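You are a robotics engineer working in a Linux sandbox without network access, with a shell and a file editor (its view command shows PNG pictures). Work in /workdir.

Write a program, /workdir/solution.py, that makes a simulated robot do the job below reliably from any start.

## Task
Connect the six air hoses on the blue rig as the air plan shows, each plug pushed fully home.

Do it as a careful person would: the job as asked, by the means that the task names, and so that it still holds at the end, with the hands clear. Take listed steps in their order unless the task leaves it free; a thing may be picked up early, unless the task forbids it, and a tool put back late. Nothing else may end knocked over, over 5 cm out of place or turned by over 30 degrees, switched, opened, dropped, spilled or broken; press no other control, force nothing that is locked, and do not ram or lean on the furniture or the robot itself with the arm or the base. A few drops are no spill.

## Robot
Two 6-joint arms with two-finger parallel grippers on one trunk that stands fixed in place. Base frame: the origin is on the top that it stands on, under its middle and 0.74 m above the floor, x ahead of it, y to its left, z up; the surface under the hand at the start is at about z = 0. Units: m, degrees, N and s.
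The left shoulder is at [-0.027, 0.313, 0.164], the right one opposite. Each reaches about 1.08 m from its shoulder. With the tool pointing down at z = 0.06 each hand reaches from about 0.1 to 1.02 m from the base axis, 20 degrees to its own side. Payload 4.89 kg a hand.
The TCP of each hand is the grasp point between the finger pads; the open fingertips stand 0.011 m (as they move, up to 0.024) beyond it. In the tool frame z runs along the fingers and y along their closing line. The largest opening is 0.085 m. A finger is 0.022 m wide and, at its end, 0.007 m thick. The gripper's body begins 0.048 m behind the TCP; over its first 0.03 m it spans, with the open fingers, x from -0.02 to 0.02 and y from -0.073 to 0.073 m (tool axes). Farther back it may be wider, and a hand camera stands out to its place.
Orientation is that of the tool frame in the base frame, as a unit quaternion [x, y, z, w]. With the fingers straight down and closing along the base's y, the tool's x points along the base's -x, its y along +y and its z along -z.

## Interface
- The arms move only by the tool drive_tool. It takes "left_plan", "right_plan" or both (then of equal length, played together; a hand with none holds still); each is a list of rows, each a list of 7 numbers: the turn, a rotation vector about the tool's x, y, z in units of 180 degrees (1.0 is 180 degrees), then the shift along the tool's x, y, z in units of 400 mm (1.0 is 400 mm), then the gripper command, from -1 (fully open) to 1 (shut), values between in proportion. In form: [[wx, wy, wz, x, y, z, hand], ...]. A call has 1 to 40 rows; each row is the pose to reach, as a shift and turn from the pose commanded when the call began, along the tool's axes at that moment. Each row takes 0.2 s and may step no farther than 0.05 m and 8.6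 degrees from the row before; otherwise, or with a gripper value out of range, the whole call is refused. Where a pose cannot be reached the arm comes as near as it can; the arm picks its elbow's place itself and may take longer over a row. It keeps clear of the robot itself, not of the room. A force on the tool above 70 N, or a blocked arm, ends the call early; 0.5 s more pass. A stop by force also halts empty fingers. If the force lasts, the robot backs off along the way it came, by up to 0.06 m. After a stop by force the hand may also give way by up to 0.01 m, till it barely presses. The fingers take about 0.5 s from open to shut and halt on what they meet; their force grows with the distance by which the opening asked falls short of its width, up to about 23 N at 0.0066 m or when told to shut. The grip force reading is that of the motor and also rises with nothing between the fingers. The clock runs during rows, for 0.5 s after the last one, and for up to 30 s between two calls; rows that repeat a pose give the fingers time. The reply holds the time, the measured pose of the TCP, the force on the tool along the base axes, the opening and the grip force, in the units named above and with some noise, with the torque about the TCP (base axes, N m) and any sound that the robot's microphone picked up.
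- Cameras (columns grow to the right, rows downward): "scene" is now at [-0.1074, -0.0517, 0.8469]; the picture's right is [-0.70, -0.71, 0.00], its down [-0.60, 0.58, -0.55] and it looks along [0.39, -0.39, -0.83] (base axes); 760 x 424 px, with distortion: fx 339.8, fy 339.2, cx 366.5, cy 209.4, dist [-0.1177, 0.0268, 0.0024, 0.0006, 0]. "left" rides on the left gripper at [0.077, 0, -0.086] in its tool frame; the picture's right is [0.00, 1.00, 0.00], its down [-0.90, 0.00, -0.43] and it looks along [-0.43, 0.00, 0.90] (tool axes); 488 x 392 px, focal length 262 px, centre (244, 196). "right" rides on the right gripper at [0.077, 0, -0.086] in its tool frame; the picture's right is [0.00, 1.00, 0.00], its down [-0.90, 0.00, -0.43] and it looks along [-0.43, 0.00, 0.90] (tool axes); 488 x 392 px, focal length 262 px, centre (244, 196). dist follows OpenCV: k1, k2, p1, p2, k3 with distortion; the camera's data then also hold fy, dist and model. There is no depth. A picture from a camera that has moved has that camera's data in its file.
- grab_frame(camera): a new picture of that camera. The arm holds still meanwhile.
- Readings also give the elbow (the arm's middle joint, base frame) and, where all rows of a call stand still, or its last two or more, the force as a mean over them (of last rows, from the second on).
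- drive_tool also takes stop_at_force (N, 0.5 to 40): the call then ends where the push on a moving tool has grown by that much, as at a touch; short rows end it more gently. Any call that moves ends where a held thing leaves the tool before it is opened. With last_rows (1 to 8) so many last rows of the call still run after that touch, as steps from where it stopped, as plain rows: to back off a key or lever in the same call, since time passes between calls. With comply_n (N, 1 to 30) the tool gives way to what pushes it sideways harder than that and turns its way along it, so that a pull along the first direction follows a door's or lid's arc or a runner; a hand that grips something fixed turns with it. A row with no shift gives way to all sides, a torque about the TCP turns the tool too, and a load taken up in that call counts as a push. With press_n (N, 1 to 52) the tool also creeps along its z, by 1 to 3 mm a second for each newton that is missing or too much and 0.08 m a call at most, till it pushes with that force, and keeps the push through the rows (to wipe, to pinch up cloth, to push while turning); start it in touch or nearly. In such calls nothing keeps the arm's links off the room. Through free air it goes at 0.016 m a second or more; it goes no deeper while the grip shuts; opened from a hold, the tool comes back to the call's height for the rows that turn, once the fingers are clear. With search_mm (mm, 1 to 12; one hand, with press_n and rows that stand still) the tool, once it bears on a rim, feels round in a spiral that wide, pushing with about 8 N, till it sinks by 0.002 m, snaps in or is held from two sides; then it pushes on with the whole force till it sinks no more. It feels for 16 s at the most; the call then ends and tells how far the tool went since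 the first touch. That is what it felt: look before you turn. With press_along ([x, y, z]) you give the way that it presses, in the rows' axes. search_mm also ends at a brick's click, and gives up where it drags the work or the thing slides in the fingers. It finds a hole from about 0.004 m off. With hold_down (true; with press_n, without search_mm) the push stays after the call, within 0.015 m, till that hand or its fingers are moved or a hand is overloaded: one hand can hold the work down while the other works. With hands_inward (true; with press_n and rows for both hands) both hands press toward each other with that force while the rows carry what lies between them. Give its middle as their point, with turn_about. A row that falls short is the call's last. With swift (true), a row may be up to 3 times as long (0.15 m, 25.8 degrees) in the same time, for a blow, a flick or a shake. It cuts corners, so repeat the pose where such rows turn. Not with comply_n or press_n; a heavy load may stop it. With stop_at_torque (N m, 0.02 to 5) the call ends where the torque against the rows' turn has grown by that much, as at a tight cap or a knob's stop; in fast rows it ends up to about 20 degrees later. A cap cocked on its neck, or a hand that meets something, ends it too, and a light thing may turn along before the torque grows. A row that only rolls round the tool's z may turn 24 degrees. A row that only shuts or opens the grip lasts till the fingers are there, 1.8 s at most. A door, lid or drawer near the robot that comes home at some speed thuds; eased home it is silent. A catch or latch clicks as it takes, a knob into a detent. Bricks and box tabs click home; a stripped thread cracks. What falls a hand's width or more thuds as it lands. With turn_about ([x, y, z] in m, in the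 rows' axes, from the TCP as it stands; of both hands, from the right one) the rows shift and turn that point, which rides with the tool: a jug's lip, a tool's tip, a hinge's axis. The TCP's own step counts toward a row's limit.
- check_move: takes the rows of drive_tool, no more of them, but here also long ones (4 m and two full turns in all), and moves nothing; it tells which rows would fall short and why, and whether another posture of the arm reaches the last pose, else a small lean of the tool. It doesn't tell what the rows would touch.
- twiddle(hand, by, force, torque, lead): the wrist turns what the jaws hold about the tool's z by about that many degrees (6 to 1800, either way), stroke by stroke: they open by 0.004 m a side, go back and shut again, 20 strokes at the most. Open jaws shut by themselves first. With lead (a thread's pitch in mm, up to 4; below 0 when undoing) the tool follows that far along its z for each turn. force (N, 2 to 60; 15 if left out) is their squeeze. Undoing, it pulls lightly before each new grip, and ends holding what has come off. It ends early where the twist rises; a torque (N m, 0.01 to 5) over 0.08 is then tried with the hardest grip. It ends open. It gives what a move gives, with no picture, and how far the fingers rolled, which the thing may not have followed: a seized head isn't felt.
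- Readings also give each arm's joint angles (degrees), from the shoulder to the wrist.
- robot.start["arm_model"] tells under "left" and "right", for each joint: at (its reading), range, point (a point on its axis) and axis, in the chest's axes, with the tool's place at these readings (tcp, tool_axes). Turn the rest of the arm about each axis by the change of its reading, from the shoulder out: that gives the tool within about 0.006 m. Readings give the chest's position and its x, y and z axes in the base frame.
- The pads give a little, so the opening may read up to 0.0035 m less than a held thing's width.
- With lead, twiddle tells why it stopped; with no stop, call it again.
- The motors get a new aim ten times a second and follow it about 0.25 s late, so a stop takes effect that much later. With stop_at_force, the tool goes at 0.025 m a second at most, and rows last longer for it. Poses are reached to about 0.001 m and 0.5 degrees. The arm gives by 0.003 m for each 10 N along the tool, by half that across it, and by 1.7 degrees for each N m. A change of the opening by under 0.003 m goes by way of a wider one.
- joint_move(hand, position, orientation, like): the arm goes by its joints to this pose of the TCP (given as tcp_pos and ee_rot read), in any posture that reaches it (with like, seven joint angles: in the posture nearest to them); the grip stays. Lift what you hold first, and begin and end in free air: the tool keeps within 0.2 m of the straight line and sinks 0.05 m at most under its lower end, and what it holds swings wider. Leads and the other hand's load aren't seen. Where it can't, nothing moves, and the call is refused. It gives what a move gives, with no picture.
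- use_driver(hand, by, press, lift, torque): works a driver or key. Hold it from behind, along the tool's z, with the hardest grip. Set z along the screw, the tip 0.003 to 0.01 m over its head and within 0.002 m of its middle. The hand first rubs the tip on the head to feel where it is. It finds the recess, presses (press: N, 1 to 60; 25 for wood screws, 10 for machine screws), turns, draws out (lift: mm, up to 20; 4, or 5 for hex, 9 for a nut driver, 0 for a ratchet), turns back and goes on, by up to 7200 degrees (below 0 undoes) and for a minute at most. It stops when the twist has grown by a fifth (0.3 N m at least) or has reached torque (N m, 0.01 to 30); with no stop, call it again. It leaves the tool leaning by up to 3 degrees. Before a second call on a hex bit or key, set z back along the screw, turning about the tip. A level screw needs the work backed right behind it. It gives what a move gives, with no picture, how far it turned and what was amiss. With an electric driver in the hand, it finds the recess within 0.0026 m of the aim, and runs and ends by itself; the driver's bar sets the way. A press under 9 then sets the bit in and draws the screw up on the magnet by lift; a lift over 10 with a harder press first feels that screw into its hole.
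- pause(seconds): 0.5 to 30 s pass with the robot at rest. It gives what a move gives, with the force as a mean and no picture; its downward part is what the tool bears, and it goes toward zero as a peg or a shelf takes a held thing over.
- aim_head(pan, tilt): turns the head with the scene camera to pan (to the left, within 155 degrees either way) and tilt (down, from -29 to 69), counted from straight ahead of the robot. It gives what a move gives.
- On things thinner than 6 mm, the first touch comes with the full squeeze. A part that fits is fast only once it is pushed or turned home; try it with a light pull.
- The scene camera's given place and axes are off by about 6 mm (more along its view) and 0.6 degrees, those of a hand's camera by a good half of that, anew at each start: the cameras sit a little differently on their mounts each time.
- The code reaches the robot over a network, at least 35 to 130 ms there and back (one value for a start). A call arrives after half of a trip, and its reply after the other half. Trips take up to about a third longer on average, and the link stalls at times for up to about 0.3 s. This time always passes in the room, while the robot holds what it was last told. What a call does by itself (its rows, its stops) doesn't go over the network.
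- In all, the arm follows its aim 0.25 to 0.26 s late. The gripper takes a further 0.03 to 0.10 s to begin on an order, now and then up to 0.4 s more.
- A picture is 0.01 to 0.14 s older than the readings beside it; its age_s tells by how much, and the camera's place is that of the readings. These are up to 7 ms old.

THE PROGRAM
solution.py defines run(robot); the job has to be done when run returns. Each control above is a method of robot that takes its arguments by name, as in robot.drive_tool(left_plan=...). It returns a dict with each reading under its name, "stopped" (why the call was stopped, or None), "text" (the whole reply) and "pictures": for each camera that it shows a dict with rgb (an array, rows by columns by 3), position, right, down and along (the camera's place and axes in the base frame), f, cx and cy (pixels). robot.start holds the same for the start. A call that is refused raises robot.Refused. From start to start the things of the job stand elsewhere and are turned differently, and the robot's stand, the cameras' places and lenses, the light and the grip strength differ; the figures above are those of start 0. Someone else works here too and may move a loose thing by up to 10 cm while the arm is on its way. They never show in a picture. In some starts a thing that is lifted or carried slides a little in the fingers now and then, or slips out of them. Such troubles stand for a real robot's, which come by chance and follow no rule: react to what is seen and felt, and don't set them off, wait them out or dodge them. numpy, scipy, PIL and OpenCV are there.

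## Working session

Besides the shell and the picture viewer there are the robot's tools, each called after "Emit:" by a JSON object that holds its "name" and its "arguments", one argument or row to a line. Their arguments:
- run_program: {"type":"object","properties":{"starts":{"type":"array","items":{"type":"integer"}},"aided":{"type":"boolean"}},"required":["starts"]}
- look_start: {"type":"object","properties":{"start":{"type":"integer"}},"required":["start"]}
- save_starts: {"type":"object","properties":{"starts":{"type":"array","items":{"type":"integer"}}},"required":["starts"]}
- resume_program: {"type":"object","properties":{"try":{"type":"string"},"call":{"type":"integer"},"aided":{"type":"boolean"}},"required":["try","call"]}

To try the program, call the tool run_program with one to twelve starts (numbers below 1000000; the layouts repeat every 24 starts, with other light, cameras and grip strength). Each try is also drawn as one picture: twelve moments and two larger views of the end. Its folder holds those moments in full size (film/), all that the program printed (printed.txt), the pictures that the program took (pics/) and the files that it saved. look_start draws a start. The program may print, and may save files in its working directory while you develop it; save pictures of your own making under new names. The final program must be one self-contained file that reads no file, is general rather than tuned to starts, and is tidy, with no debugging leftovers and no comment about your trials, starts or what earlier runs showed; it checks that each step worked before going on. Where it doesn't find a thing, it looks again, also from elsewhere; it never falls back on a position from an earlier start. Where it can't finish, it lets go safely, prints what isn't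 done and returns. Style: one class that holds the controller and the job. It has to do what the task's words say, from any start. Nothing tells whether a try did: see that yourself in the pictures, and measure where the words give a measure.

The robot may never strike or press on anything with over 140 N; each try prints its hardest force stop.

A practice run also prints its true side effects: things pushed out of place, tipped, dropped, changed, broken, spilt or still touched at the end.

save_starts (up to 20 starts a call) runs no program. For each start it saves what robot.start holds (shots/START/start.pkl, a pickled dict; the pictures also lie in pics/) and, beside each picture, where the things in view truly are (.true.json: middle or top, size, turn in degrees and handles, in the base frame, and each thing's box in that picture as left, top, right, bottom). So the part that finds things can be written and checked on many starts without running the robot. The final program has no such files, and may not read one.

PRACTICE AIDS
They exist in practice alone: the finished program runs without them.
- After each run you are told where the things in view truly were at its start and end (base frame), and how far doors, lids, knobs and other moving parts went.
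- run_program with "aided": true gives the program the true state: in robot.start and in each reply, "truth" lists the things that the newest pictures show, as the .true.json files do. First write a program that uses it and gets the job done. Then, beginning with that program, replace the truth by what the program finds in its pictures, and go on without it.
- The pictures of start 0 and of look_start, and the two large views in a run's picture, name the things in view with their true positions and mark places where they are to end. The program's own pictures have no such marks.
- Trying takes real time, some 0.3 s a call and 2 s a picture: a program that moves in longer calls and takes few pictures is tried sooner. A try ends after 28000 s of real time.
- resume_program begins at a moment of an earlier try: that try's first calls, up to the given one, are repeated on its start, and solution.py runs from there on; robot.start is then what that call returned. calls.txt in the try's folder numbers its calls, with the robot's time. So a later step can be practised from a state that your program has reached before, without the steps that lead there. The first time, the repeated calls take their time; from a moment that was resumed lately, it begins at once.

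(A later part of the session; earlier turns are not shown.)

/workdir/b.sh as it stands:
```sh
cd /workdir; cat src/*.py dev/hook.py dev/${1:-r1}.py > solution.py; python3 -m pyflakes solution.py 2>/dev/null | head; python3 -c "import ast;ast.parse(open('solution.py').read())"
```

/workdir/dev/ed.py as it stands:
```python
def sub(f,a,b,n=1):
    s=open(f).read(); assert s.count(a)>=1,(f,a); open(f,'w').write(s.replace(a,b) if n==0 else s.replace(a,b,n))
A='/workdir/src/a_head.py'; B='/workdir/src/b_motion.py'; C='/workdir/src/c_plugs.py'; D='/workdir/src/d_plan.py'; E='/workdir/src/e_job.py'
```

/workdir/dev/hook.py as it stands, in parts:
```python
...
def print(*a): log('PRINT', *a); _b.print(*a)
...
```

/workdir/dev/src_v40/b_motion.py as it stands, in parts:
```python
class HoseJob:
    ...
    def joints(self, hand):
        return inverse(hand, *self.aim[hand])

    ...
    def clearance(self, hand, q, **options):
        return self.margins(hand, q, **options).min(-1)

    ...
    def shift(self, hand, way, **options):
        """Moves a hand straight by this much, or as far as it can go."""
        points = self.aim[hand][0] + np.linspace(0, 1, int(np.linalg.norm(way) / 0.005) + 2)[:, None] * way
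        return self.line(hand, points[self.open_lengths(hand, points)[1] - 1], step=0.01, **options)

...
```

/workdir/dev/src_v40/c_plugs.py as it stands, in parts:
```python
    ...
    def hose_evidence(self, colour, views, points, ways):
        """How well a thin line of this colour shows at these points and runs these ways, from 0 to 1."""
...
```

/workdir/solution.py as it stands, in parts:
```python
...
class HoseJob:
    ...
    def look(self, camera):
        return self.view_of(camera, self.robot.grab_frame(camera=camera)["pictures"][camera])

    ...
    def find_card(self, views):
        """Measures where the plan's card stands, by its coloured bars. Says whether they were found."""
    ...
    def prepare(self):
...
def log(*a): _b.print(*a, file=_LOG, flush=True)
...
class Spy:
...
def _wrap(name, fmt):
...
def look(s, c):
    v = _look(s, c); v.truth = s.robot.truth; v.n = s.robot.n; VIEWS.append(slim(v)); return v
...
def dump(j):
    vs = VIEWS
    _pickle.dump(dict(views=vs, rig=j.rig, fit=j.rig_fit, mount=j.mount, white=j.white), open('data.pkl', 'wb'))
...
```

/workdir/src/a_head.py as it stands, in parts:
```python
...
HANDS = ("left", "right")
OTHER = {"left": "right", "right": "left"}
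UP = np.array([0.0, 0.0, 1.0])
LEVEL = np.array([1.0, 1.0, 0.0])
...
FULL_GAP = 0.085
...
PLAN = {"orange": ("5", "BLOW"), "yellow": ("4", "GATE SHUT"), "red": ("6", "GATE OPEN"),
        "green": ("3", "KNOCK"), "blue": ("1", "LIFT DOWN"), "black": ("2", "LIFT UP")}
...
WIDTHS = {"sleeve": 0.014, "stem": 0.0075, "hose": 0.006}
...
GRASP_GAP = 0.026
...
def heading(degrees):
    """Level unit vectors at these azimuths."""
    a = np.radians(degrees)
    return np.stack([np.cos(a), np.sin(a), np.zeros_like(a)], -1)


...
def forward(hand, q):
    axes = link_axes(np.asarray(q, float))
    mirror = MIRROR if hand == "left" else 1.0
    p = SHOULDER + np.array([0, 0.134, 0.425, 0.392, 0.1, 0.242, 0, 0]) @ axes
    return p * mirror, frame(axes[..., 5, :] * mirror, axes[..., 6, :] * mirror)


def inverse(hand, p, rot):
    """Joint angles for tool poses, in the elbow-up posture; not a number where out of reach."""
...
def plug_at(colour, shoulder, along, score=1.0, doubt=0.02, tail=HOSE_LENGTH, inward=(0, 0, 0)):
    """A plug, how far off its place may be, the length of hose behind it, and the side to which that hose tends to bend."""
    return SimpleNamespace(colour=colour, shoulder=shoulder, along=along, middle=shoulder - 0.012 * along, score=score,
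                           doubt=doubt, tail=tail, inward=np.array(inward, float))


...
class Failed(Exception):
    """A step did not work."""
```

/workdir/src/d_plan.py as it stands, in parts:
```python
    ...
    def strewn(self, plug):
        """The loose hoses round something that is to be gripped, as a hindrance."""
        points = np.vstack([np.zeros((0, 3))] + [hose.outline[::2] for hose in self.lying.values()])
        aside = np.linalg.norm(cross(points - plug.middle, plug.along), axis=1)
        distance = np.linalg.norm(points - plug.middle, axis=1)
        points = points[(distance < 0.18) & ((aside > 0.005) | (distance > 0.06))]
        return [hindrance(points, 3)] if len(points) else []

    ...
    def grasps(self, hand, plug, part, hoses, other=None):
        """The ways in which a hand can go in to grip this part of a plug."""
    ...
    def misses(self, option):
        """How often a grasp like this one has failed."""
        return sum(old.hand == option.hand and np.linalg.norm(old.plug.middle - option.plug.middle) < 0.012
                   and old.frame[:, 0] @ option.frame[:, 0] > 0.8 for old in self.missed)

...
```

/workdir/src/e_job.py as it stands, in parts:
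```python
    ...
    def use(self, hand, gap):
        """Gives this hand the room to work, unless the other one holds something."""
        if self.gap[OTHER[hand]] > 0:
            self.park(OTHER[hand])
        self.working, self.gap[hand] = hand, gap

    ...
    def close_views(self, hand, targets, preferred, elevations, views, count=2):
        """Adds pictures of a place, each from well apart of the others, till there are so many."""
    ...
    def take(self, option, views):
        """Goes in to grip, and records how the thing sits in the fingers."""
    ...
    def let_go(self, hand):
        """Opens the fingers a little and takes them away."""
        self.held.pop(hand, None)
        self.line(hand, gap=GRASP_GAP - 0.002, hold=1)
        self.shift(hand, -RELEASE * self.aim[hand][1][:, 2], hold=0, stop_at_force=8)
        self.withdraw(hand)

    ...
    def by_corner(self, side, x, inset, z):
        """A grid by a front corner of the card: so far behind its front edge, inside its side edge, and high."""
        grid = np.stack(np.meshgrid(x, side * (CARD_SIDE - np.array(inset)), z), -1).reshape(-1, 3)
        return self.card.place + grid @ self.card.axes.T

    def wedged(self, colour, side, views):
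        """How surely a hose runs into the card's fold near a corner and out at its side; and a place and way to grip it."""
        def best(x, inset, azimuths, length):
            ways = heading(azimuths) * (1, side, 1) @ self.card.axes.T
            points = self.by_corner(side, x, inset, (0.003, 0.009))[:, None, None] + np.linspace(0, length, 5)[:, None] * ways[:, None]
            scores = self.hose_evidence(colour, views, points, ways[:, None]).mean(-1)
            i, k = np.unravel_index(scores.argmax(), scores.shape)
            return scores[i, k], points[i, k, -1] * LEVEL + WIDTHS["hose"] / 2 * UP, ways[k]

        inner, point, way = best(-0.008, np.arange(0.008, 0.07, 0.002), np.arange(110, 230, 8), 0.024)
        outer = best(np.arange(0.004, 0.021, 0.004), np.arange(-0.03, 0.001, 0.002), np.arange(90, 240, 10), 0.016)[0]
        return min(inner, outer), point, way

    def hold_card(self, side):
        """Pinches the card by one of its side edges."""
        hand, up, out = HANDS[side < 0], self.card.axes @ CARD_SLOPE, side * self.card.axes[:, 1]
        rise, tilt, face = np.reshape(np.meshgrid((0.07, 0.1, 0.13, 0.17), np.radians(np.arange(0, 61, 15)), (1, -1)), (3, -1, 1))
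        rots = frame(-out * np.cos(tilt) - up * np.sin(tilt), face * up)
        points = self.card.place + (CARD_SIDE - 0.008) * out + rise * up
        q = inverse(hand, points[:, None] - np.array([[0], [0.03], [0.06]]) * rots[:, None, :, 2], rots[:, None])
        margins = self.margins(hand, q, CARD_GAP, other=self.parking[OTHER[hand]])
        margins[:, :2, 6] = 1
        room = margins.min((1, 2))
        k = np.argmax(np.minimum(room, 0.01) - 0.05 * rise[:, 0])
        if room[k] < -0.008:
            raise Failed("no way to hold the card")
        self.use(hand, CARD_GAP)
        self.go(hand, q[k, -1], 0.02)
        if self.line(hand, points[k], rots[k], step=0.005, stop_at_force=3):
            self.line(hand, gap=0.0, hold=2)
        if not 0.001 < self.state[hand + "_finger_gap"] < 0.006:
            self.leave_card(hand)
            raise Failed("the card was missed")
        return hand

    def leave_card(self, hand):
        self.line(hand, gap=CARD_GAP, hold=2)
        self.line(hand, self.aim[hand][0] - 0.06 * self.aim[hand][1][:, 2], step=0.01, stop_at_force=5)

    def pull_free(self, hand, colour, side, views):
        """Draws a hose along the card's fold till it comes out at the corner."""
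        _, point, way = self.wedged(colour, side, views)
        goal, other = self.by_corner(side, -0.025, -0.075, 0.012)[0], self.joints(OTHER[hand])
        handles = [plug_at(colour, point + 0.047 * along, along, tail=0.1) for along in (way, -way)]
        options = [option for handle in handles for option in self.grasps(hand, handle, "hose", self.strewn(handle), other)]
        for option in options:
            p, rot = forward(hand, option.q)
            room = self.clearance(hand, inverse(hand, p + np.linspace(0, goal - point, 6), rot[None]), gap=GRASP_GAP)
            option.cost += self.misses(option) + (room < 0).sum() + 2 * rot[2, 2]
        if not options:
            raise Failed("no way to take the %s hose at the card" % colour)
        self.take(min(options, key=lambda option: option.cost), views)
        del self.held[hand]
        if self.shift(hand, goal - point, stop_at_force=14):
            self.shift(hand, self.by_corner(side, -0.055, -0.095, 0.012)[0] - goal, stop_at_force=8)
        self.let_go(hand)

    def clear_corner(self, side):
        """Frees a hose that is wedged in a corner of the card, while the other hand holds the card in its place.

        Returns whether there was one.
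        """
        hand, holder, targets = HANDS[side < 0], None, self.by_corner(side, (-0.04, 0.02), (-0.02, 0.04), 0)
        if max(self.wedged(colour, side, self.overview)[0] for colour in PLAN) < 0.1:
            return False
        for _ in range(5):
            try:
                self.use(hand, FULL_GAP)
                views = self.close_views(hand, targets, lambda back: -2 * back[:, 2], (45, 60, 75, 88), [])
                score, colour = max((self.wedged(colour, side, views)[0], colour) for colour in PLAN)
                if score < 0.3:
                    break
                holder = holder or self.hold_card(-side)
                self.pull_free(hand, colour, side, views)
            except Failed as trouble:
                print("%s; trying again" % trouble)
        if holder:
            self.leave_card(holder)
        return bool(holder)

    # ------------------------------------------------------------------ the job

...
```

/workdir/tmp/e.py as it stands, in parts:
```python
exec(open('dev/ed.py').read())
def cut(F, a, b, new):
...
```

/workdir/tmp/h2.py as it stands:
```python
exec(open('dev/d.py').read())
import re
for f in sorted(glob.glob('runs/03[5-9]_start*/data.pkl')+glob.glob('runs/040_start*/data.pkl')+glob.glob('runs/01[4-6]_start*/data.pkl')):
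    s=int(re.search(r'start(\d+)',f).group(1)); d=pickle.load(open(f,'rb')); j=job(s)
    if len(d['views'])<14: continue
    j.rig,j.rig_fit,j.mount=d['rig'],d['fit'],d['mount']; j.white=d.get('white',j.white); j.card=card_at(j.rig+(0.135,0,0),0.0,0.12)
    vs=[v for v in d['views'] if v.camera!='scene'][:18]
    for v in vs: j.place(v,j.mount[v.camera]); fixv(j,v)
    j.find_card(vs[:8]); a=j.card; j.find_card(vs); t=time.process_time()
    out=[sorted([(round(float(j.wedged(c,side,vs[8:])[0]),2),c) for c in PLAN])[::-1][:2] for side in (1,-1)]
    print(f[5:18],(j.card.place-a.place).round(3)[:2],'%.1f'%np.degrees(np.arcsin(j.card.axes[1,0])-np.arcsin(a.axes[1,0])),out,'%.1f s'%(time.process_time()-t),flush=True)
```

View /workdir/tmp/m.png

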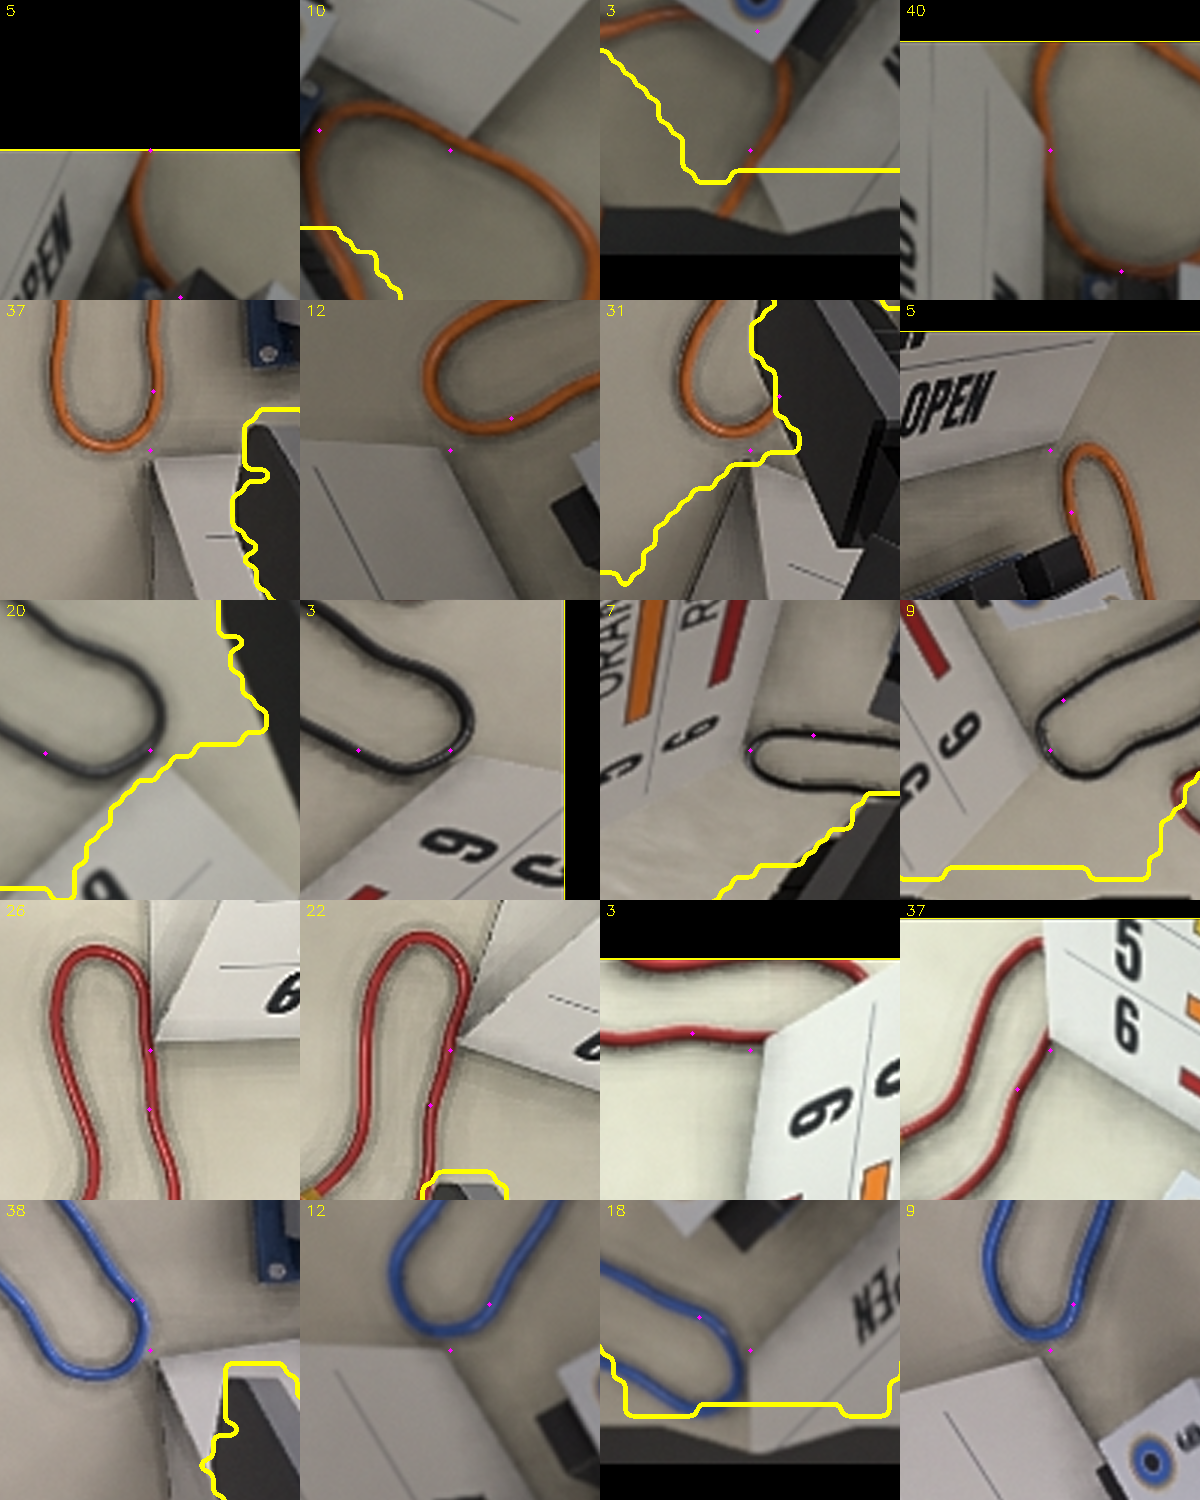

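```bash
cd /workdir && cat > tmp/e1.py <<'E'
exec(open('dev/ed.py').read())
s=open(E).read(); a=s.index('    def wedged('); b=s.index('    def hold_card(')
s=s[:a]+'''    def corner_run(self, colour, side, views, x, inset, azimuths, length):
        """The straight bit of hose from a point of such a grid that shows best: how surely, where it ends, and its way."""
        ways = heading(azimuths) * (1, side, 1) @ self.card.axes.T
        points = self.by_corner(side, x, inset, (0.003, 0.009))[:, None, None] + np.linspace(0, length, 5)[:, None] * ways[:, None]
        scores = self.hose_evidence(colour, views, points, ways[:, None]).min(-1)
        i, k = np.unravel_index(scores.argmax(), scores.shape)
        return scores[i, k], points[i, k, -1] * LEVEL + WIDTHS["hose"] / 2 * UP, ways[k]

    def wedged(self, side, views):
        """How surely a hose runs into the card's fold near a corner and comes out at its side, and its colour."""
        runs = (((-0.002, 0.002), np.arange(0.008, 0.06, 0.002), np.arange(150, 211, 10), 0.016),
                ((0.008, 0.012, 0.016), np.arange(-0.03, 0.005, 0.002), np.arange(90, 240, 10), 0.008))
        return max((min(self.corner_run(colour, side, views, *run)[0] for run in runs), colour) for colour in PLAN)

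'''+s[b:]
a=s.index('    def pull_free('); b=s.index('    # ------------------------------------------------------------------ the job')
s=s[:a]+'''    def pull_free(self, hand, colour, side, views):
        """Draws a hose along the card's fold and says whether it has come out at the corner."""
        _, point, way = self.corner_run(colour, side, views, -0.008, np.arange(-0.01, 0.06, 0.002), np.arange(110, 211, 5), 0.024)
        goal, other = self.by_corner(side, -0.025, -0.075, 0.012)[0], self.joints(OTHER[hand])
        handles = [plug_at(colour, point + 0.047 * along, along, tail=0.1) for along in (way, -way)]
        options = [option for handle in handles for option in self.grasps(hand, handle, "hose", self.strewn(handle), other)]
        for option in options:
            p, rot = forward(hand, option.q)
            room = self.clearance(hand, inverse(hand, p + np.linspace(0, goal - point, 6), rot[None]), gap=GRASP_GAP)
            option.cost += self.misses(option) + (room < 0).sum() + 2 * rot[2, 2]
        if not options:
            raise Failed("no way to take the %s hose at the card" % colour)
        self.take(min(options, key=lambda option: option.cost), views)
        del self.held[hand]
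        if self.shift(hand, goal - point, stop_at_force=14):
            self.shift(hand, self.by_corner(side, -0.06, -0.1, 0.012)[0] - goal, stop_at_force=8)
        self.state = self.robot.pause(seconds=1)
        free = self.state[hand + "_finger_gap"] > 0.002 and np.linalg.norm(self.state[hand + "_contact_force"]) < 1
        self.let_go(hand)
        return free

    def clear_corner(self, side):
        """Frees a hose that is wedged in a corner of the card, while the other hand holds the card. Says whether there was one."""
        hand, holder, targets = HANDS[side < 0], None, self.by_corner(side, (-0.04, 0.02), (-0.02, 0.04), 0)
        for _ in range(5 * (self.wedged(side, self.overview)[0] > 0.1)):
            try:
                self.use(hand, FULL_GAP)
                views = self.close_views(hand, targets, lambda back: -2 * back[:, 2], (45, 60, 75, 88), [])
                if not holder:
                    score, colour = self.wedged(side, views + self.overview)
                    if score < 0.3:
                        break
                    holder = self.hold_card(-side)
                if self.pull_free(hand, colour, side, views):
                    break
            except Failed as trouble:
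                print("%s; trying again" % trouble)
        if holder:
            self.leave_card(holder)
        return bool(holder)

'''+s[b:]
open(E,'w').write(s)
E
python3 tmp/e1.py && sed -i 's/out=\[sorted.*/out=[(round(float(a),2),c) for a,c in [j.wedged(side,vs[8:]) for side in (1,-1)]]/; s/a=j.card; /a0=j.card; /; s/a\.place/a0.place/; s/a\.axes/a0.axes/' tmp/h2.py && python3 tmp/h2.py | cut -c1-100
```

```text
035_start12/d [-0.001  0.002] -0.8 [(0.91, 'red'), (0.0, 'yellow')] 1.7 s
035_start13/d [0. 0.] 0.0 [(0.0, 'yellow'), (0.0, 'yellow')] 1.6 s
035_start14/d [ 0.    -0.002] 0.0 [(0.0, 'yellow'), (0.0, 'yellow')] 1.5 s
035_start17/d [0. 0.] 0.0 [(0.0, 'yellow'), (0.0, 'yellow')] 1.2 s
035_start2/da [0.001 0.   ] 0.4 [(0.0, 'yellow'), (0.4, 'orange')] 1.2 s
035_start21/d [0. 0.] -0.4 [(0.0, 'yellow'), (0.0, 'yellow')] 1.3 s
035_start3/da [0. 0.] 0.0 [(0.75, 'black'), (0.0, 'yellow')] 1.6 s
035_start4/da [0. 0.] 0.0 [(0.0, 'yellow'), (0.0, 'yellow')] 1.7 s
035_start6/da [0. 0.] 1.2 [(0.0, 'yellow'), (0.0, 'yellow')] 1.7 s
035_start7/da [0. 0.] 0.0 [(0.0, 'yellow'), (0.0, 'yellow')] 1.7 s
035_start8/da [0. 0.] 0.0 [(0.0, 'yellow'), (0.77, 'blue')] 1.7 s
035_start9/da [0. 0.] 0.0 [(0.0, 'yellow'), (0.0, 'yellow')] 1.5 s
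036_start17/d [0. 0.] 0.0 [(0.0, 'yellow'), (0.0, 'yellow')] 1.8 s
036_start6/da [0. 0.] 1.2 [(0.0, 'yellow'), (0.0, 'yellow')] 1.2 s
037_start0/da [0.    0.002] 0.4 [(0.0, 'yellow'), (0.19, 'blue')] 1.1 s
037_start12/d [0. 0.] 0.0 [(0.96, 'red'), (0.0, 'yellow')] 1.4 s
037_start3/da [0. 0.] -0.4 [(0.88, 'black'), (0.0, 'yellow')] 1.3 s
037_start8/da [0. 0.] -0.4 [(0.0, 'yellow'), (0.73, 'blue')] 1.5 s
038_start0/da [-0.002  0.004] 0.0 [(0.0, 'yellow'), (0.59, 'blue')] 1.8 s
038_start12/d [0. 0.] 0.0 [(0.95, 'red'), (0.0, 'yellow')] 1.7 s
038_start3/da [0.    0.002] -0.4 [(0.8, 'black'), (0.0, 'black')] 1.7 s
038_start8/da [0. 0.] 0.0 [(0.0, 'yellow'), (0.63, 'blue')] 1.5 s
039_start1/da [0.001 0.   ] 0.4 [(0.0, 'yellow'), (0.0, 'yellow')] 1.6 s
039_start2/da [0. 0.] 0.0 [(0.0, 'yellow'), (0.65, 'orange')] 1.6 s
039_start4/da [0. 0.] 0.4 [(0.0, 'yellow'), (0.0, 'yellow')] 1.7 s
039_start9/da [ 0.001 -0.002] 0.8 [(0.0, 'yellow'), (0.0, 'yellow')] 1.6 s
040_start0/da [-0.001  0.002] -0.4 [(0.0, 'yellow'), (0.53, 'blue')] 1.7 s
040_start12/d [0. 0.] 0.0 [(0.91, 'red'), (0.0, 'yellow')] 1.3 s
040_start3/da [ 0.    -0.002] 0.4 [(0.85, 'black'), (0.0, 'yellow')] 1.6 s
040_start8/da [0. 0.] 0.0 [(0.0, 'yellow'), (0.75, 'blue')] 1.6 s
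```

```bash
cd /workdir && cat > tmp/e1.py <<'E'
exec(open('dev/ed.py').read())
s=open(E).read(); a=s.index('    def wedged('); b=s.index('    def hold_card(')
s=s[:a]+'''    def wedged(self, side, views):
        """How surely a hose runs into the card's fold near a corner and comes out at its side, and its colour."""
        def score(colour):
            inside, outside, past = [self.corner_run(colour, side, views, *run)[0] for run in (
                ((-0.002, 0.002), np.arange(0.008, 0.06, 0.002), np.arange(150, 211, 10), 0.016),
                ((0.008, 0.012, 0.016), np.arange(-0.03, 0.005, 0.002), np.arange(90, 240, 10), 0.008),
                (np.arange(-0.008, 0.007, 0.002), 0, np.arange(240, 291, 10), 0.018))]
            return min(inside, outside) - past

        return max((score(colour), colour) for colour in PLAN)

'''+s[b:]
s=s.replace('''self.wedged(side, views + self.overview)
                    if score < 0.3:''','''self.wedged(side, views)
                    if score < 0.25:''').replace('self.overview)[0] > 0.1)','self.overview)[0] > 0.05)')
open(E,'w').write(s)
E
python3 tmp/e1.py && sed -i "s#glob.glob('runs/03\[5-9\]_start\*/data.pkl')#glob.glob('runs/03[579]_start[0238]/data.pkl')#" tmp/h2.py && python3 tmp/h2.py | cut -c1-100
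cat > dev/x5.py <<'E'
_wrap('wedged', lambda s, r, *a: str(r))
_wrap('hold_card', lambda s, r, *a: '%s gap %s pic %d' % (r, s.state[r + '_finger_gap'], s.look(r).n))
_wrap('pull_free', lambda s, r, *a: str(r))
_shift = HoseJob.shift
def shift(s, hand, way, **o):
    p = s.aim[hand][0]; r = _shift(s, hand, way, **o)
    if o.get('stop_at_force') in (14, 8) and s.gap[hand] == 0:
        st = s.state; v = s.look(hand); s.state = st
        log('SHIFT', way, 'went', s.aim[hand][0] - p, 'F', st[hand + '_contact_force'], 'Fo', st[OTHER[hand] + '_contact_force'], st[hand + '_finger_gap'], st['stopped'], 'pic', v.n)
    return r
HoseJob.shift = shift
def run(robot):
    import traceback
    robot = Spy(robot); j = HoseJob(robot)
    try:
        j.prepare(); c = j.card; j.find_card(j.overview); log('card', c.place, c.axes[1, 0], '->', j.card.place, j.card.axes[1, 0]); log([j.wedged(side, j.overview) for side in (1, -1)])
    except BaseException: log(traceback.format_exc())
    finally: dump(j)
    log('done %.0f s' % (_time.time() - robot.t0), j.seated)
E
sh b.sh x5; python3 -c "import ast;ast.parse(open('solution.py').read())"
```

```text
035_start2/da [0.001 0.   ] 0.4 [(0.0, 'yellow'), (0.0, 'green')] 1.7 s
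035_start3/da [0. 0.] 0.0 [(0.72, 'black'), (0.0, 'yellow')] 1.5 s
035_start8/da [0. 0.] 0.0 [(0.0, 'yellow'), (0.77, 'blue')] 1.7 s
037_start0/da [0.    0.002] 0.4 [(0.0, 'yellow'), (0.19, 'blue')] 1.6 s
037_start3/da [0. 0.] -0.4 [(0.88, 'black'), (0.0, 'yellow')] 1.4 s
037_start8/da [0. 0.] -0.4 [(0.0, 'yellow'), (0.73, 'blue')] 1.4 s
039_start2/da [0. 0.] 0.0 [(0.0, 'yellow'), (0.0, 'green')] 2.0 s
040_start0/da [-0.001  0.002] -0.4 [(0.0, 'yellow'), (0.53, 'blue')] 1.7 s
040_start12/d [0. 0.] 0.0 [(0.91, 'red'), (0.0, 'yellow')] 1.3 s
040_start3/da [ 0.    -0.002] 0.4 [(0.84, 'black'), (0.0, 'yellow')] 1.3 s
040_start8/da [0. 0.] 0.0 [(0.0, 'yellow'), (0.75, 'blue')] 1.4 s
```

Emit:
{"name": "run_program", "arguments": {
  "starts": [0,3,8,12],
  "aided": true
}}

```text
start 0: the program ran to its end; ended at 282 s after 116 calls; force stops 0; side effects: none; picture: runs/041_start0/film.png
truly, at the start (base frame, m): blue air hose middle [0.415, -0.853, 0.008]; blue hose plug middle [0.305, -0.837, 0.008], turned -88.0 degrees; blue hose plug middle [0.31, -0.879, 0.007], turned -88.0 degrees; black air hose middle [0.412, -0.353, 0.004]; black hose plug middle [0.306, -0.326, 0.007], turned -92.0 degrees; black hose plug middle [0.304, -0.372, 0.007], turned -92.0 degrees; green air hose middle [0.285, -0.188, 0.004]; green hose plug middle [0.178, -0.167, 0.007], turned -89.0 degrees; green hose plug middle [0.179, -0.213, 0.007], turned -89.0 degrees; yellow air hose middle [0.278, -0.849, 0.007]; yellow hose plug middle [0.172, -0.833, 0.007], turned -56.0 degrees; yellow hose plug middle [0.199, -0.872, 0.007], turned -54.0 degrees; orange air hose middle [0.4, -0.817, 0.006]; orange hose plug middle [0.309, -0.76, 0.007], turned -110.0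 degrees; orange hose plug middle [0.296, -0.788, 0.007], turned -117.0 degrees; red air hose middle [0.29, -0.277, 0.004]
truly, at the end (base frame, m): blue air hose middle [0.443, -0.889, 0.011]; blue hose plug middle [0.295, -0.856, 0.008], turned -95.0 degrees; blue hose plug middle [0.466, -1.019, 0.007], turned -14.0 degrees; black air hose middle [0.412, -0.353, 0.004]; black hose plug middle [0.306, -0.326, 0.007], turned -92.0 degrees; black hose plug middle [0.304, -0.372, 0.007], turned -92.0 degrees; green air hose middle [0.285, -0.188, 0.004]; green hose plug middle [0.178, -0.167, 0.007], turned -89.0 degrees; green hose plug middle [0.179, -0.213, 0.007], turned -89.0 degrees; yellow air hose middle [0.289, -0.87, 0.006]; yellow hose plug middle [0.186, -0.845, 0.007], turned -61.0 degrees; yellow hose plug middle [0.209, -0.879, 0.007], turned -62.0 degrees; orange air hose middle [0.386, -0.855, 0.007]; orange hose plug middle [0.329, -0.76, 0.007], turned -136.0 degrees; orange hose plug middle [0.287, -0.802, 0.007], turned -130.0 degrees; red air hose middle [0.29, -0.277, 0.004]
the blue hose was missed; trying again

start 3: the program ran to its end; ended at 313 s after 136 calls; force stops 1, the hardest at 83 N; side effects: none; picture: runs/041_start3/film.png
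truly, at the start (base frame, m): blue air hose middle [0.305, -0.674, 0.004]; blue hose plug middle [0.204, -0.631, 0.007], turned -101.0 degrees; blue hose plug middle [0.195, -0.676, 0.007], turned -101.0 degrees; black air hose middle [0.48, -0.146, 0.007]; black hose plug middle [0.373, -0.123, 0.007], turned -90.0 degrees; black hose plug middle [0.374, -0.169, 0.007], turned -90.0 degrees; green air hose middle [0.272, 0.008, 0.008]; green hose plug middle [0.165, -0.003, 0.007], turned -73.0 degrees; green hose plug middle [0.178, -0.047, 0.007], turned -73.0 degrees; yellow air hose middle [0.389, -0.737, 0.004]; yellow hose plug middle [0.279, -0.735, 0.007], turned -79.0 degrees; yellow hose plug middle [0.288, -0.78, 0.007], turned -79.0 degrees; orange air hose middle [0.353, -0.553, 0.004]; orange hose plug middle [0.245, -0.539, 0.007], turned -85.0 degrees; orange hose plug middle [0.248, -0.585, 0.007], turned -85.0 degrees; red air hose middle [0.378, -0.011, 0.004]
truly, at the end (base frame, m): blue air hose middle [0.305, -0.674, 0.004]; blue hose plug middle [0.204, -0.631, 0.007], turned -101.0 degrees; blue hose plug middle [0.195, -0.676, 0.007], turned -101.0 degrees; black air hose middle [0.458, -0.116, 0.013]; black hose plug middle [0.374, -0.066, 0.007], turned -97.0 degrees; black hose plug middle [0.36, -0.079, 0.007], turned -123.0 degrees; green air hose middle [0.272, 0.008, 0.008]; green hose plug middle [0.165, -0.003, 0.007], turned -73.0 degrees; green hose plug middle [0.178, -0.047, 0.007], turned -73.0 degrees; yellow air hose middle [0.389, -0.737, 0.004]; yellow hose plug middle [0.279, -0.735, 0.007], turned -79.0 degrees; yellow hose plug middle [0.288, -0.78, 0.007], turned -79.0 degrees; orange air hose middle [0.353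, -0.553, 0.004]; orange hose plug middle [0.245, -0.539, 0.007], turned -85.0 degrees; orange hose plug middle [0.248, -0.585, 0.007], turned -85.0 degrees; red air hose middle [0.374, -0.006, 0.004]
the black hose is no longer there; trying again
the black hose was missed; trying again

start 8: the program ran to its end; ended at 319 s after 145 calls; force stops 0; side effects: none; picture: runs/041_start8/film.png
truly, at the start (base frame, m): blue air hose middle [0.427, -0.286, 0.007]; blue hose plug middle [0.319, -0.276, 0.007], turned -83.0 degrees; blue hose plug middle [0.322, -0.324, 0.007], turned -81.0 degrees; black air hose middle [0.194, 0.086, 0.043]; black hose plug middle [0.11, 0.127, 0.007], turned -104.0 degrees; black hose plug middle [0.099, 0.083, 0.007], turned -105.0 degrees; green air hose middle [0.219, 0.313, 0.004]; yellow air hose middle [0.408, -0.425, 0.004]; yellow hose plug middle [0.303, -0.395, 0.007], turned -94.0 degrees; yellow hose plug middle [0.3, -0.441, 0.007], turned -94.0 degrees; orange air hose middle [0.184, -0.139, 0.007]; orange hose plug middle [0.086, -0.084, 0.007], turned -89.0 degrees; orange hose plug middle [0.087, -0.13, 0.007], turned -89.0 degrees; red air hose middle [0.379, 0.275, 0.004]; red hose plug middle [0.27, 0.29, 0.007], turned -86.0 degrees; red hose plug middle [0.274, 0.244, 0.007], turned -86.0 degrees
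truly, at the end (base frame, m): blue air hose middle [0.437, -0.333, 0.01]; blue hose plug middle [0.356, -0.402, 0.007], turned -44.0 degrees; blue hose plug middle [0.366, -0.412, 0.007], turned -56.0 degrees; black air hose middle [0.194, 0.086, 0.043]; black hose plug middle [0.11, 0.127, 0.007], turned -104.0 degrees; black hose plug middle [0.099, 0.083, 0.007], turned -105.0 degrees; green air hose middle [0.219, 0.313, 0.004]; green hose plug middle [0.111, 0.323, 0.007], turned -86.0 degrees; green hose plug middle [0.114, 0.277, 0.007], turned -86.0 degrees; yellow air hose middle [0.408, -0.437, 0.004]; yellow hose plug middle [0.301, -0.443, 0.007], turned -78.0 degrees; yellow hose plug middle [0.302, -0.457, 0.007], turned -90.0 degrees; orange air hose middle [0.184, -0.139, 0.007]; orange hose plug middle [0.086, -0.084, 0.007], turned -89.0 degrees; orange hose plug middle [0.087, -0.13, 0.007], turned -89.0 degrees; red air hose middle [0.379, 0.275, 0.004]

start 12: the program ran to its end; ended at 327 s after 146 calls; force stops 1, the hardest at 70 N; side effects: none; picture: runs/041_start12/film.png
truly, at the start (base frame, m): blue air hose middle [0.199, -0.281, 0.005]; blue hose plug middle [0.09, -0.259, 0.007], turned -88.0 degrees; blue hose plug middle [0.095, -0.318, 0.007], turned -83.0 degrees; black air hose middle [0.072, 0.14, 0.013]; black hose plug middle [0.006, 0.132, 0.007], turned -109.0 degrees; black hose plug middle [-0.008, 0.088, 0.007], turned -108.0 degrees; green air hose middle [0.29, 0.396, 0.004]; yellow air hose middle [0.088, -0.261, 0.004]; yellow hose plug middle [-0.021, -0.272, 0.007], turned -72.0 degrees; orange air hose middle [0.313, -0.253, 0.005]; orange hose plug middle [0.218, -0.192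, 0.007], turned -110.0 degrees; orange hose plug middle [0.2, -0.261, 0.013], turned -98.0 degrees; red air hose middle [0.288, 0.265, 0.009]; red hose plug middle [0.18, 0.276, 0.007], turned -83.0 degrees; red hose plug middle [0.182, 0.236, 0.007], turned -86.0 degrees; air plan middle [0.448, 0.059, 0.133], turned -89.0 degrees
truly, at the end (base frame, m): blue air hose middle [0.199, -0.281, 0.005]; blue hose plug middle [0.09, -0.259, 0.007], turned -88.0 degrees; blue hose plug middle [0.095, -0.318, 0.007], turned -83.0 degrees; black air hose middle [0.072, 0.14, 0.013]; black hose plug middle [0.006, 0.132, 0.007], turned -109.0 degrees; black hose plug middle [-0.008, 0.088, 0.007], turned -108.0 degrees; green air hose middle [0.29, 0.424, 0.004]; green hose plug middle [0.186, 0.454, 0.007], turned -94.0 degrees; green hose plug middle [0.18, 0.412, 0.007], turned -95.0 degrees; yellow air hose middle [0.088, -0.261, 0.004]; yellow hose plug middle [-0.021, -0.272, 0.007], turned -72.0 degrees; yellow hose plug middle [-0.007, -0.315, 0.007], turned -73.0 degrees; orange air hose middle [0.313, -0.253, 0.005]; orange hose plug middle [0.218, -0.192, 0.007], turned -110.0 degrees; orange hose plug middle [0.2, -0.261, 0.013], turned -98.0 degrees; red air hose middle [0.273, 0.371, 0.005]
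the red hose is no longer there; trying again
```

```bash
cd /workdir; for s in 0 3 8 12; do echo == $s; grep -vE "find_plugs|calibrate" runs/041_start$s/log.txt | cut -c1-260; done
```

```text
== 0
  wedged #44 (np.float64(0.0), 'yellow') (1 s)
  wedged #44 (np.float64(0.6909711956076254), 'blue') (1 s)
  wedged #48 (np.float64(0.9661615161504503), 'blue') (0 s)
  hold_card #52 left gap 0.0032 pic 53 (1 s)
   #57 right rows 9 t 167 F [-4.21, 1.57, 7.26] gap 0.026 {'stop_at_force': 8} ['stopped in row 9 (right hand): the force on the tool changed']
 ! take failed: the blue hose was missed
 ! pull_free failed: the blue hose was missed
PRINT the blue hose was missed; trying again
  take #70 r hose lean48 f+1 c0.29 UNREADY from194 gap 0.0051 (0 s)
   #71 right rows 11 t 194 F [0.7, 3.0, -0.7] gap 0.0051 {'stop_at_force': 14} ['stopped in row 6 (right hand): the force on the tool changed']
SHIFT [-0.0053 -0.0968  0.009 ] went [-0.0016 -0.0443  0.0035] F [0.7, 3.0, -0.7] Fo [-0.6, -2.8, -0.2] 0.0051 stopped in row 6 (right hand): the force on the tool changed by as much as was asked; the commanded pose now lies on the row's line, as far along as 
  pull_free #76 False (0 s)
  take #85 r hose lean-0 f+1 c0.01 UNREADY from224 gap 0.0051 (0 s)
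   #86 right rows 10 t 223 F [-0.5, 1.0, 0.4] gap 0.0051 {'stop_at_force': 14} ['stopped in row 3 (right hand): the force on the tool changed']
SHIFT [-0.0075 -0.0792  0.009 ] went [ 0.     -0.0083 -0.0002] F [-0.5, 1.0, 0.4] Fo [0.7, -1.0, 0.3] 0.0051 stopped in row 3 (right hand): the force on the tool changed by as much as was asked; the commanded pose now lies on the row's line, as far along as th
  pull_free #91 True (1 s)
card [ 0.4975 -0.6489 -0.    ] -0.11146893220632548 -> [ 0.4875 -0.6549 -0.    ] -0.11840396830650096
  wedged #116 (np.float64(0.0), 'yellow') (1 s)
  wedged #116 (np.float64(0.28806150913237183), 'black') (0 s)
[(np.float64(0.0), 'yellow'), (np.float64(0.28806150913237183), 'black')]
done 219 s {}
== 3
  wedged #39 (np.float64(0.7226682026850055), 'black') (1 s)
  wedged #44 (np.float64(0.8375892120094863), 'black') (0 s)
  hold_card #48 right gap 0.0032 pic 49 (1 s)
  take #54 l hose lean0 f+1 c-0.51 UNREADY from24 gap 0.0053 (0 s)
SHIFT [0.006 0.063 0.009] went [0.0052 0.0624 0.0086] F [0.1, -1.2, -0.4] Fo [0.3, 1.6, 0.0] 0.0053 None pic 56
   #57 left rows 6 t 148 F [1.6, -4.0, 0.6] gap 0.0053 {'stop_at_force': 8} 
SHIFT [-0.0353  0.0245  0.    ] went [-0.0347  0.024  -0.0002] F [1.6, -4.0, 0.6] Fo [-1.9, 2.5, 0.6] 0.0053 None pic 58
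  pull_free #62 False (0 s)
   #65 left rows 10 t 165 F [0.4, 0.2, -0.9] gap 0.0852  ['stopped in row 7 (left hand): the force on the tool passed i']
BLOCK stopped in row 7 (left hand): the force on the tool passed its limit at 83 N (the readings are from after the stop); the commanded pose is now the measured one | q [ 40.6  29.8  95.9 134.3  88.9 110.7] tcp [ 0.474  -0.1182  0.0799] aim [ 0.452  -0.1662  
  give_way #65 left side [0. 0. 0.] tool [0. 0. 0.] (0 s)
  take #73 l hose lean0 f+1 c-1.17 UNREADY from359 gap 0.0049 (0 s)
   #74 left rows 7 t 184 F [-0.2, -1.6, 0.1] gap 0.0049 {'stop_at_force': 14} ['stopped in row 5 (left hand): the force on the tool changed ']
SHIFT [0.003 0.053 0.009] went [0.0014 0.0276 0.0053] F [-0.2, -1.6, 0.1] Fo [0.1, 2.9, -0.7] 0.0049 stopped in row 5 (left hand): the force on the tool changed by as much as was asked; the commanded pose now lies on the row's line, as far along as the tool go
  pull_free #79 False (0 s)
 ! take failed: the black hose is no longer there
 ! pull_free failed: the black hose is no longer there
PRINT the black hose is no longer there; trying again
  take #94 l hose lean0 f+1 c-1.18 UNREADY from348 gap 0.0043 (0 s)
   #95 left rows 6 t 229 F [-0.3, -3.8, -1.8] gap 0.0043 {'stop_at_force': 14} ['stopped in row 5 (left hand): the force on the tool changed ']
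SHIFT [-0.0007  0.048   0.009 ] went [0.     0.0283 0.0052] F [-0.3, -3.8, -1.8] Fo [-1.0, 3.8, 0.3] 0.0043 stopped in row 5 (left hand): the force on the tool changed by as much as was asked; the commanded pose now lies on the row's line, as far along as the 
  pull_free #100 False (0 s)
   #108 left rows 9 t 258 F [0.1, -0.9, 0.5] gap 0.0265 {'stop_at_force': 8} ['stopped in row 8 (left hand): the force on the tool changed ']
 ! take failed: the black hose was missed
 ! pull_free failed: the black hose was missed
PRINT the black hose was missed; trying again
   #114 right rows 7 t 272 F [0.5, -0.6, -0.8] gap 0.0301 {'stop_at_force': 5} ['stopped in row 6 (right hand): the arm was blocked (forearm ']
BLOCK stopped in row 6 (right hand): the arm was blocked (forearm on something outside); the commanded pose is now the measured one | q [-43.8  39.8  81.2  62.7  70.7  47.2] tcp [ 0.5447 -0.5884  0.0831] aim [ 0.5499 -0.6011  0.0895] margins [ 0.055  0.105  0.
  wedged #114 (np.float64(0.00040693003928638123), 'black') (1 s)
card [ 0.4939 -0.3416  0.    ] 0.013962180339145269 -> [ 0.4679 -0.3716 -0.    ] -0.04187565372919963
  wedged #136 (np.float64(0.06510382707196931), 'black') (1 s)
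  wedged #136 (np.float64(0.0), 'yellow') (1 s)
[(np.float64(0.06510382707196931), 'black'), (np.float64(0.0), 'yellow')]
done 248 s {}
== 8
  wedged #39 (np.float64(0.0), 'yellow') (1 s)
  wedged #39 (np.float64(0.7374116306112489), 'blue') (1 s)
  wedged #43 (np.float64(0.9610454765113896), 'blue') (0 s)
  hold_card #47 left gap 0.0032 pic 48 (0 s)
  take #53 r hose lean0 f+1 c-1.83 UNREADY from314 gap 0.0053 (0 s)
   #54 right rows 11 t 139 F [0.1, 3.7, -0.9] gap 0.0053 {'stop_at_force': 14} ['stopped in row 4 (right hand): the force on the tool changed']
SHIFT [ 0.0108 -0.0906  0.009 ] went [ 0.003  -0.0211  0.0014] F [0.1, 3.7, -0.9] Fo [-0.5, -3.9, -1.0] 0.0053 stopped in row 4 (right hand): the force on the tool changed by as much as was asked; the commanded pose now lies on the row's line, as far along as 
  pull_free #59 False (0 s)
  take #68 r hose lean0 f+1 c-1.48 UNREADY from22 gap 0.0054 (0 s)
   #69 right rows 9 t 168 F [-0.3, 3.6, -1.1] gap 0.0054 {'stop_at_force': 14} ['stopped in row 3 (right hand): the force on the tool changed']
SHIFT [ 0.0068 -0.0708  0.009 ] went [ 0.0009 -0.0117  0.0013] F [-0.3, 3.6, -1.1] Fo [0.3, -3.7, -0.9] 0.0054 stopped in row 3 (right hand): the force on the tool changed by as much as was asked; the commanded pose now lies on the row's line, as far along as 
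  pull_free #74 False (0 s)
  take #83 r hose lean0 f+1 c-0.99 UNREADY from33 gap 0.0052 (0 s)
   #84 right rows 8 t 198 F [-0.6, 1.8, -0.2] gap 0.0052 {'stop_at_force': 14} ['stopped in row 3 (right hand): the force on the tool changed']
SHIFT [ 0.0027 -0.066   0.009 ] went [ 0.0014 -0.0128  0.001 ] F [-0.6, 1.8, -0.2] Fo [-1.2, -2.7, 0.3] 0.0052 stopped in row 3 (right hand): the force on the tool changed by as much as was asked; the commanded pose now lies on the row's line, as far along as 
  pull_free #89 False (0 s)
  take #98 r hose lean-0 f+1 c-0.93 UNREADY from263 gap 0.0051 (0 s)
   #99 right rows 8 t 228 F [-0.8, -0.6, -0.9] gap 0.0051 {'stop_at_force': 14} ['stopped in row 3 (right hand): the force on the tool changed']
SHIFT [-0.0043 -0.0615  0.009 ] went [-0.001  -0.0067  0.0002] F [-0.8, -0.6, -0.9] Fo [-1.2, -0.2, 0.5] 0.0051 stopped in row 3 (right hand): the force on the tool changed by as much as was asked; the commanded pose now lies on the row's line, as far along as
  pull_free #104 False (0 s)
   #113 right rows 2 t 256 F [-0.78, -5.68, 1.95] gap 0.0049  
  take #113 r hose lean-0 f+1 c-1.14 UNREADY from45 gap 0.0049 (0 s)
   #114 right rows 7 t 258 F [-0.1, 1.4, -1.9] gap 0.0049 {'stop_at_force': 14} ['stopped in row 3 (right hand): the force on the tool changed']
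SHIFT [-0.0045 -0.0555  0.009 ] went [-0.0009 -0.0093  0.0024] F [-0.1, 1.4, -1.9] Fo [-0.3, -2.6, -0.5] 0.0049 stopped in row 3 (right hand): the force on the tool changed by as much as was asked; the commanded pose now lies on the row's line, as far along as
  pull_free #119 False (0 s)
card [ 0.4574 -0.0661  0.    ] 0.04187565372919962 -> [ 0.4484 -0.0861  0.    ] 0.027921638723568877
  wedged #145 (np.float64(0.0), 'yellow') (1 s)
  wedged #145 (np.float64(0.0), 'yellow') (1 s)
[(np.float64(0.0), 'yellow'), (np.float64(0.0), 'yellow')]
done 259 s {}
== 12
  wedged #43 (np.float64(0.7397145151095562), 'red') (1 s)
  wedged #48 (np.float64(0.8745349196363708), 'red') (0 s)
  hold_card #52 right gap 0.0032 pic 53 (1 s)
  take #58 l hose lean0 f+1 c-1.74 UNREADY from285 gap 0.0053 (0 s)
   #59 left rows 11 t 153 F [-0.6, -2.9, -1.6] gap 0.0053 {'stop_at_force': 14} ['stopped in row 4 (left hand): the force on the tool changed ']
SHIFT [0.0055 0.0973 0.009 ] went [0.0006 0.0217 0.0026] F [-0.6, -2.9, -1.6] Fo [0.0, 2.3, -0.8] 0.0053 stopped in row 4 (left hand): the force on the tool changed by as much as was asked; the commanded pose now lies on the row's line, as far along as the too
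  pull_free #64 False (0 s)
  take #73 l hose lean0 f+1 c-1.22 UNREADY from12 gap 0.0056 (0 s)
   #74 left rows 8 t 183 F [-0.6, -2.5, -1.2] gap 0.0056 {'stop_at_force': 14} ['stopped in row 3 (left hand): the force on the tool changed ']
SHIFT [0.0057 0.0628 0.009 ] went [0.0011 0.0118 0.0023] F [-0.6, -2.5, -1.2] Fo [0.3, 3.1, -0.1] 0.0056 stopped in row 3 (left hand): the force on the tool changed by as much as was asked; the commanded pose now lies on the row's line, as far along as the too
  pull_free #79 False (0 s)
  take #88 l hose lean0 f+1 c-1.42 UNREADY from1 gap 0.0056 (0 s)
   #89 left rows 7 t 215 F [-0.1, -1.3, -0.7] gap 0.0056 {'stop_at_force': 14} ['stopped in row 3 (left hand): the force on the tool changed ']
SHIFT [0.0043 0.0589 0.009 ] went [0.0002 0.0131 0.0011] F [-0.1, -1.3, -0.7] Fo [0.9, 0.7, -0.1] 0.0056 stopped in row 3 (left hand): the force on the tool changed by as much as was asked; the commanded pose now lies on the row's line, as far along as the too
  pull_free #94 False (0 s)
   #97 left rows 11 t 231 F [0.9, 7.3, -0.3] gap 0.0851  ['stopped in row 5 (right hand): the force on the tool passed ']
BLOCK stopped in row 5 (right hand): the force on the tool passed its limit at 70 N (the readings are from after the stop); the commanded pose is now the measured one | q [-13.5 -23.8 151.1 124.7  77.4  54.2] tcp [0.3269 0.2922 0.075 ] aim [0.3014 0.2435 0.090
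  give_way #98 left side [ 0.92 -0.38  0.1 ] tool [-0.   -1.   -0.01] (0 s)
 ! take failed: the red hose is no longer there
 ! pull_free failed: the red hose is no longer there
PRINT the red hose is no longer there; trying again
  take #112 l hose lean0 f+1 c-1.41 UNREADY from9 gap 0.0061 (0 s)
SHIFT [0.0062 0.0609 0.009 ] went [0.0065 0.0611 0.0086] F [0.4, 0.7, -0.4] Fo [0.7, 1.5, 0.8] 0.0061 None pic 114
SHIFT [-0.0352  0.0248  0.    ] went [-0.0233  0.017   0.0005] F [0.2, -0.2, 0.5] Fo [0.7, -1.7, 1.4] 0.0061 None pic 116
  pull_free #120 True (0 s)
  wedged #122 (np.float64(0.0), 'yellow') (1 s)
card [0.3485 0.0566 0.    ] 0.006981260297961552 -> [0.3305 0.0566 0.    ] 0.04187565372919962
  wedged #146 (np.float64(0.0), 'yellow') (1 s)
  wedged #146 (np.float64(0.0), 'yellow') (0 s)
[(np.float64(0.0), 'yellow'), (np.float64(0.0), 'yellow')]
done 269 s {}
```

```bash
cd /workdir && cat > tmp/sh.py <<'E'
import sys,cv2,glob,numpy as np
run=sys.argv[1]; ims=[]
for a in sys.argv[2:]:
    s,ns=a.split(':')
    for n in ns.split(','):
        f=glob.glob(f'runs/{run}_start{s}/pics/{int(n):03d}_*.png')
        if not f: print('no',s,n); continue
        im=cv2.resize(cv2.imread(f[0]),(366,294)); cv2.putText(im,f's{s} {n}',(5,15),0,0.5,(0,255,255),1); ims.append(im)
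while len(ims)%4: ims.append(ims[0]*0)
cv2.imwrite('tmp/m.png',np.vstack([np.hstack(ims[i:i+4]) for i in range(0,len(ims),4)]))
E
for s in 0 3 8 12; do ls runs/041_start$s/pics | grep png | awk -F_ '$1>44 && $1<122 {printf "%d%s ", $1, substr($2,1,1)}'; echo; done
```

```text
46r 49r 52r 54r 57r 59r 62r 64r 71l 73r 83r 85r 87r 93r 100r 102r 105r 110r 121r 
45r 48r 50r 54l 57l 63r 66l 72l 74l 81l 86l 88l 94l 101l 103l 106l 108l 110l 113l 118l 
46r 48r 51r 54r 56r 63l 65r 71r 79r 82r 84r 90r 97r 99r 102r 107r 115r 117r 119r 
45r 47r 49r 52r 54r 58l 61l 67r 70l 76l 83l 85l 88l 93l 101l 103l 105l 111l 118l 
```

```bash
cd /workdir && python3 tmp/sh.py 041 8:54,56,65,71,79,82,97,99,115,117 3:66,72,74,81,86,88,101,103,108,110
```

```text
(no output)
```

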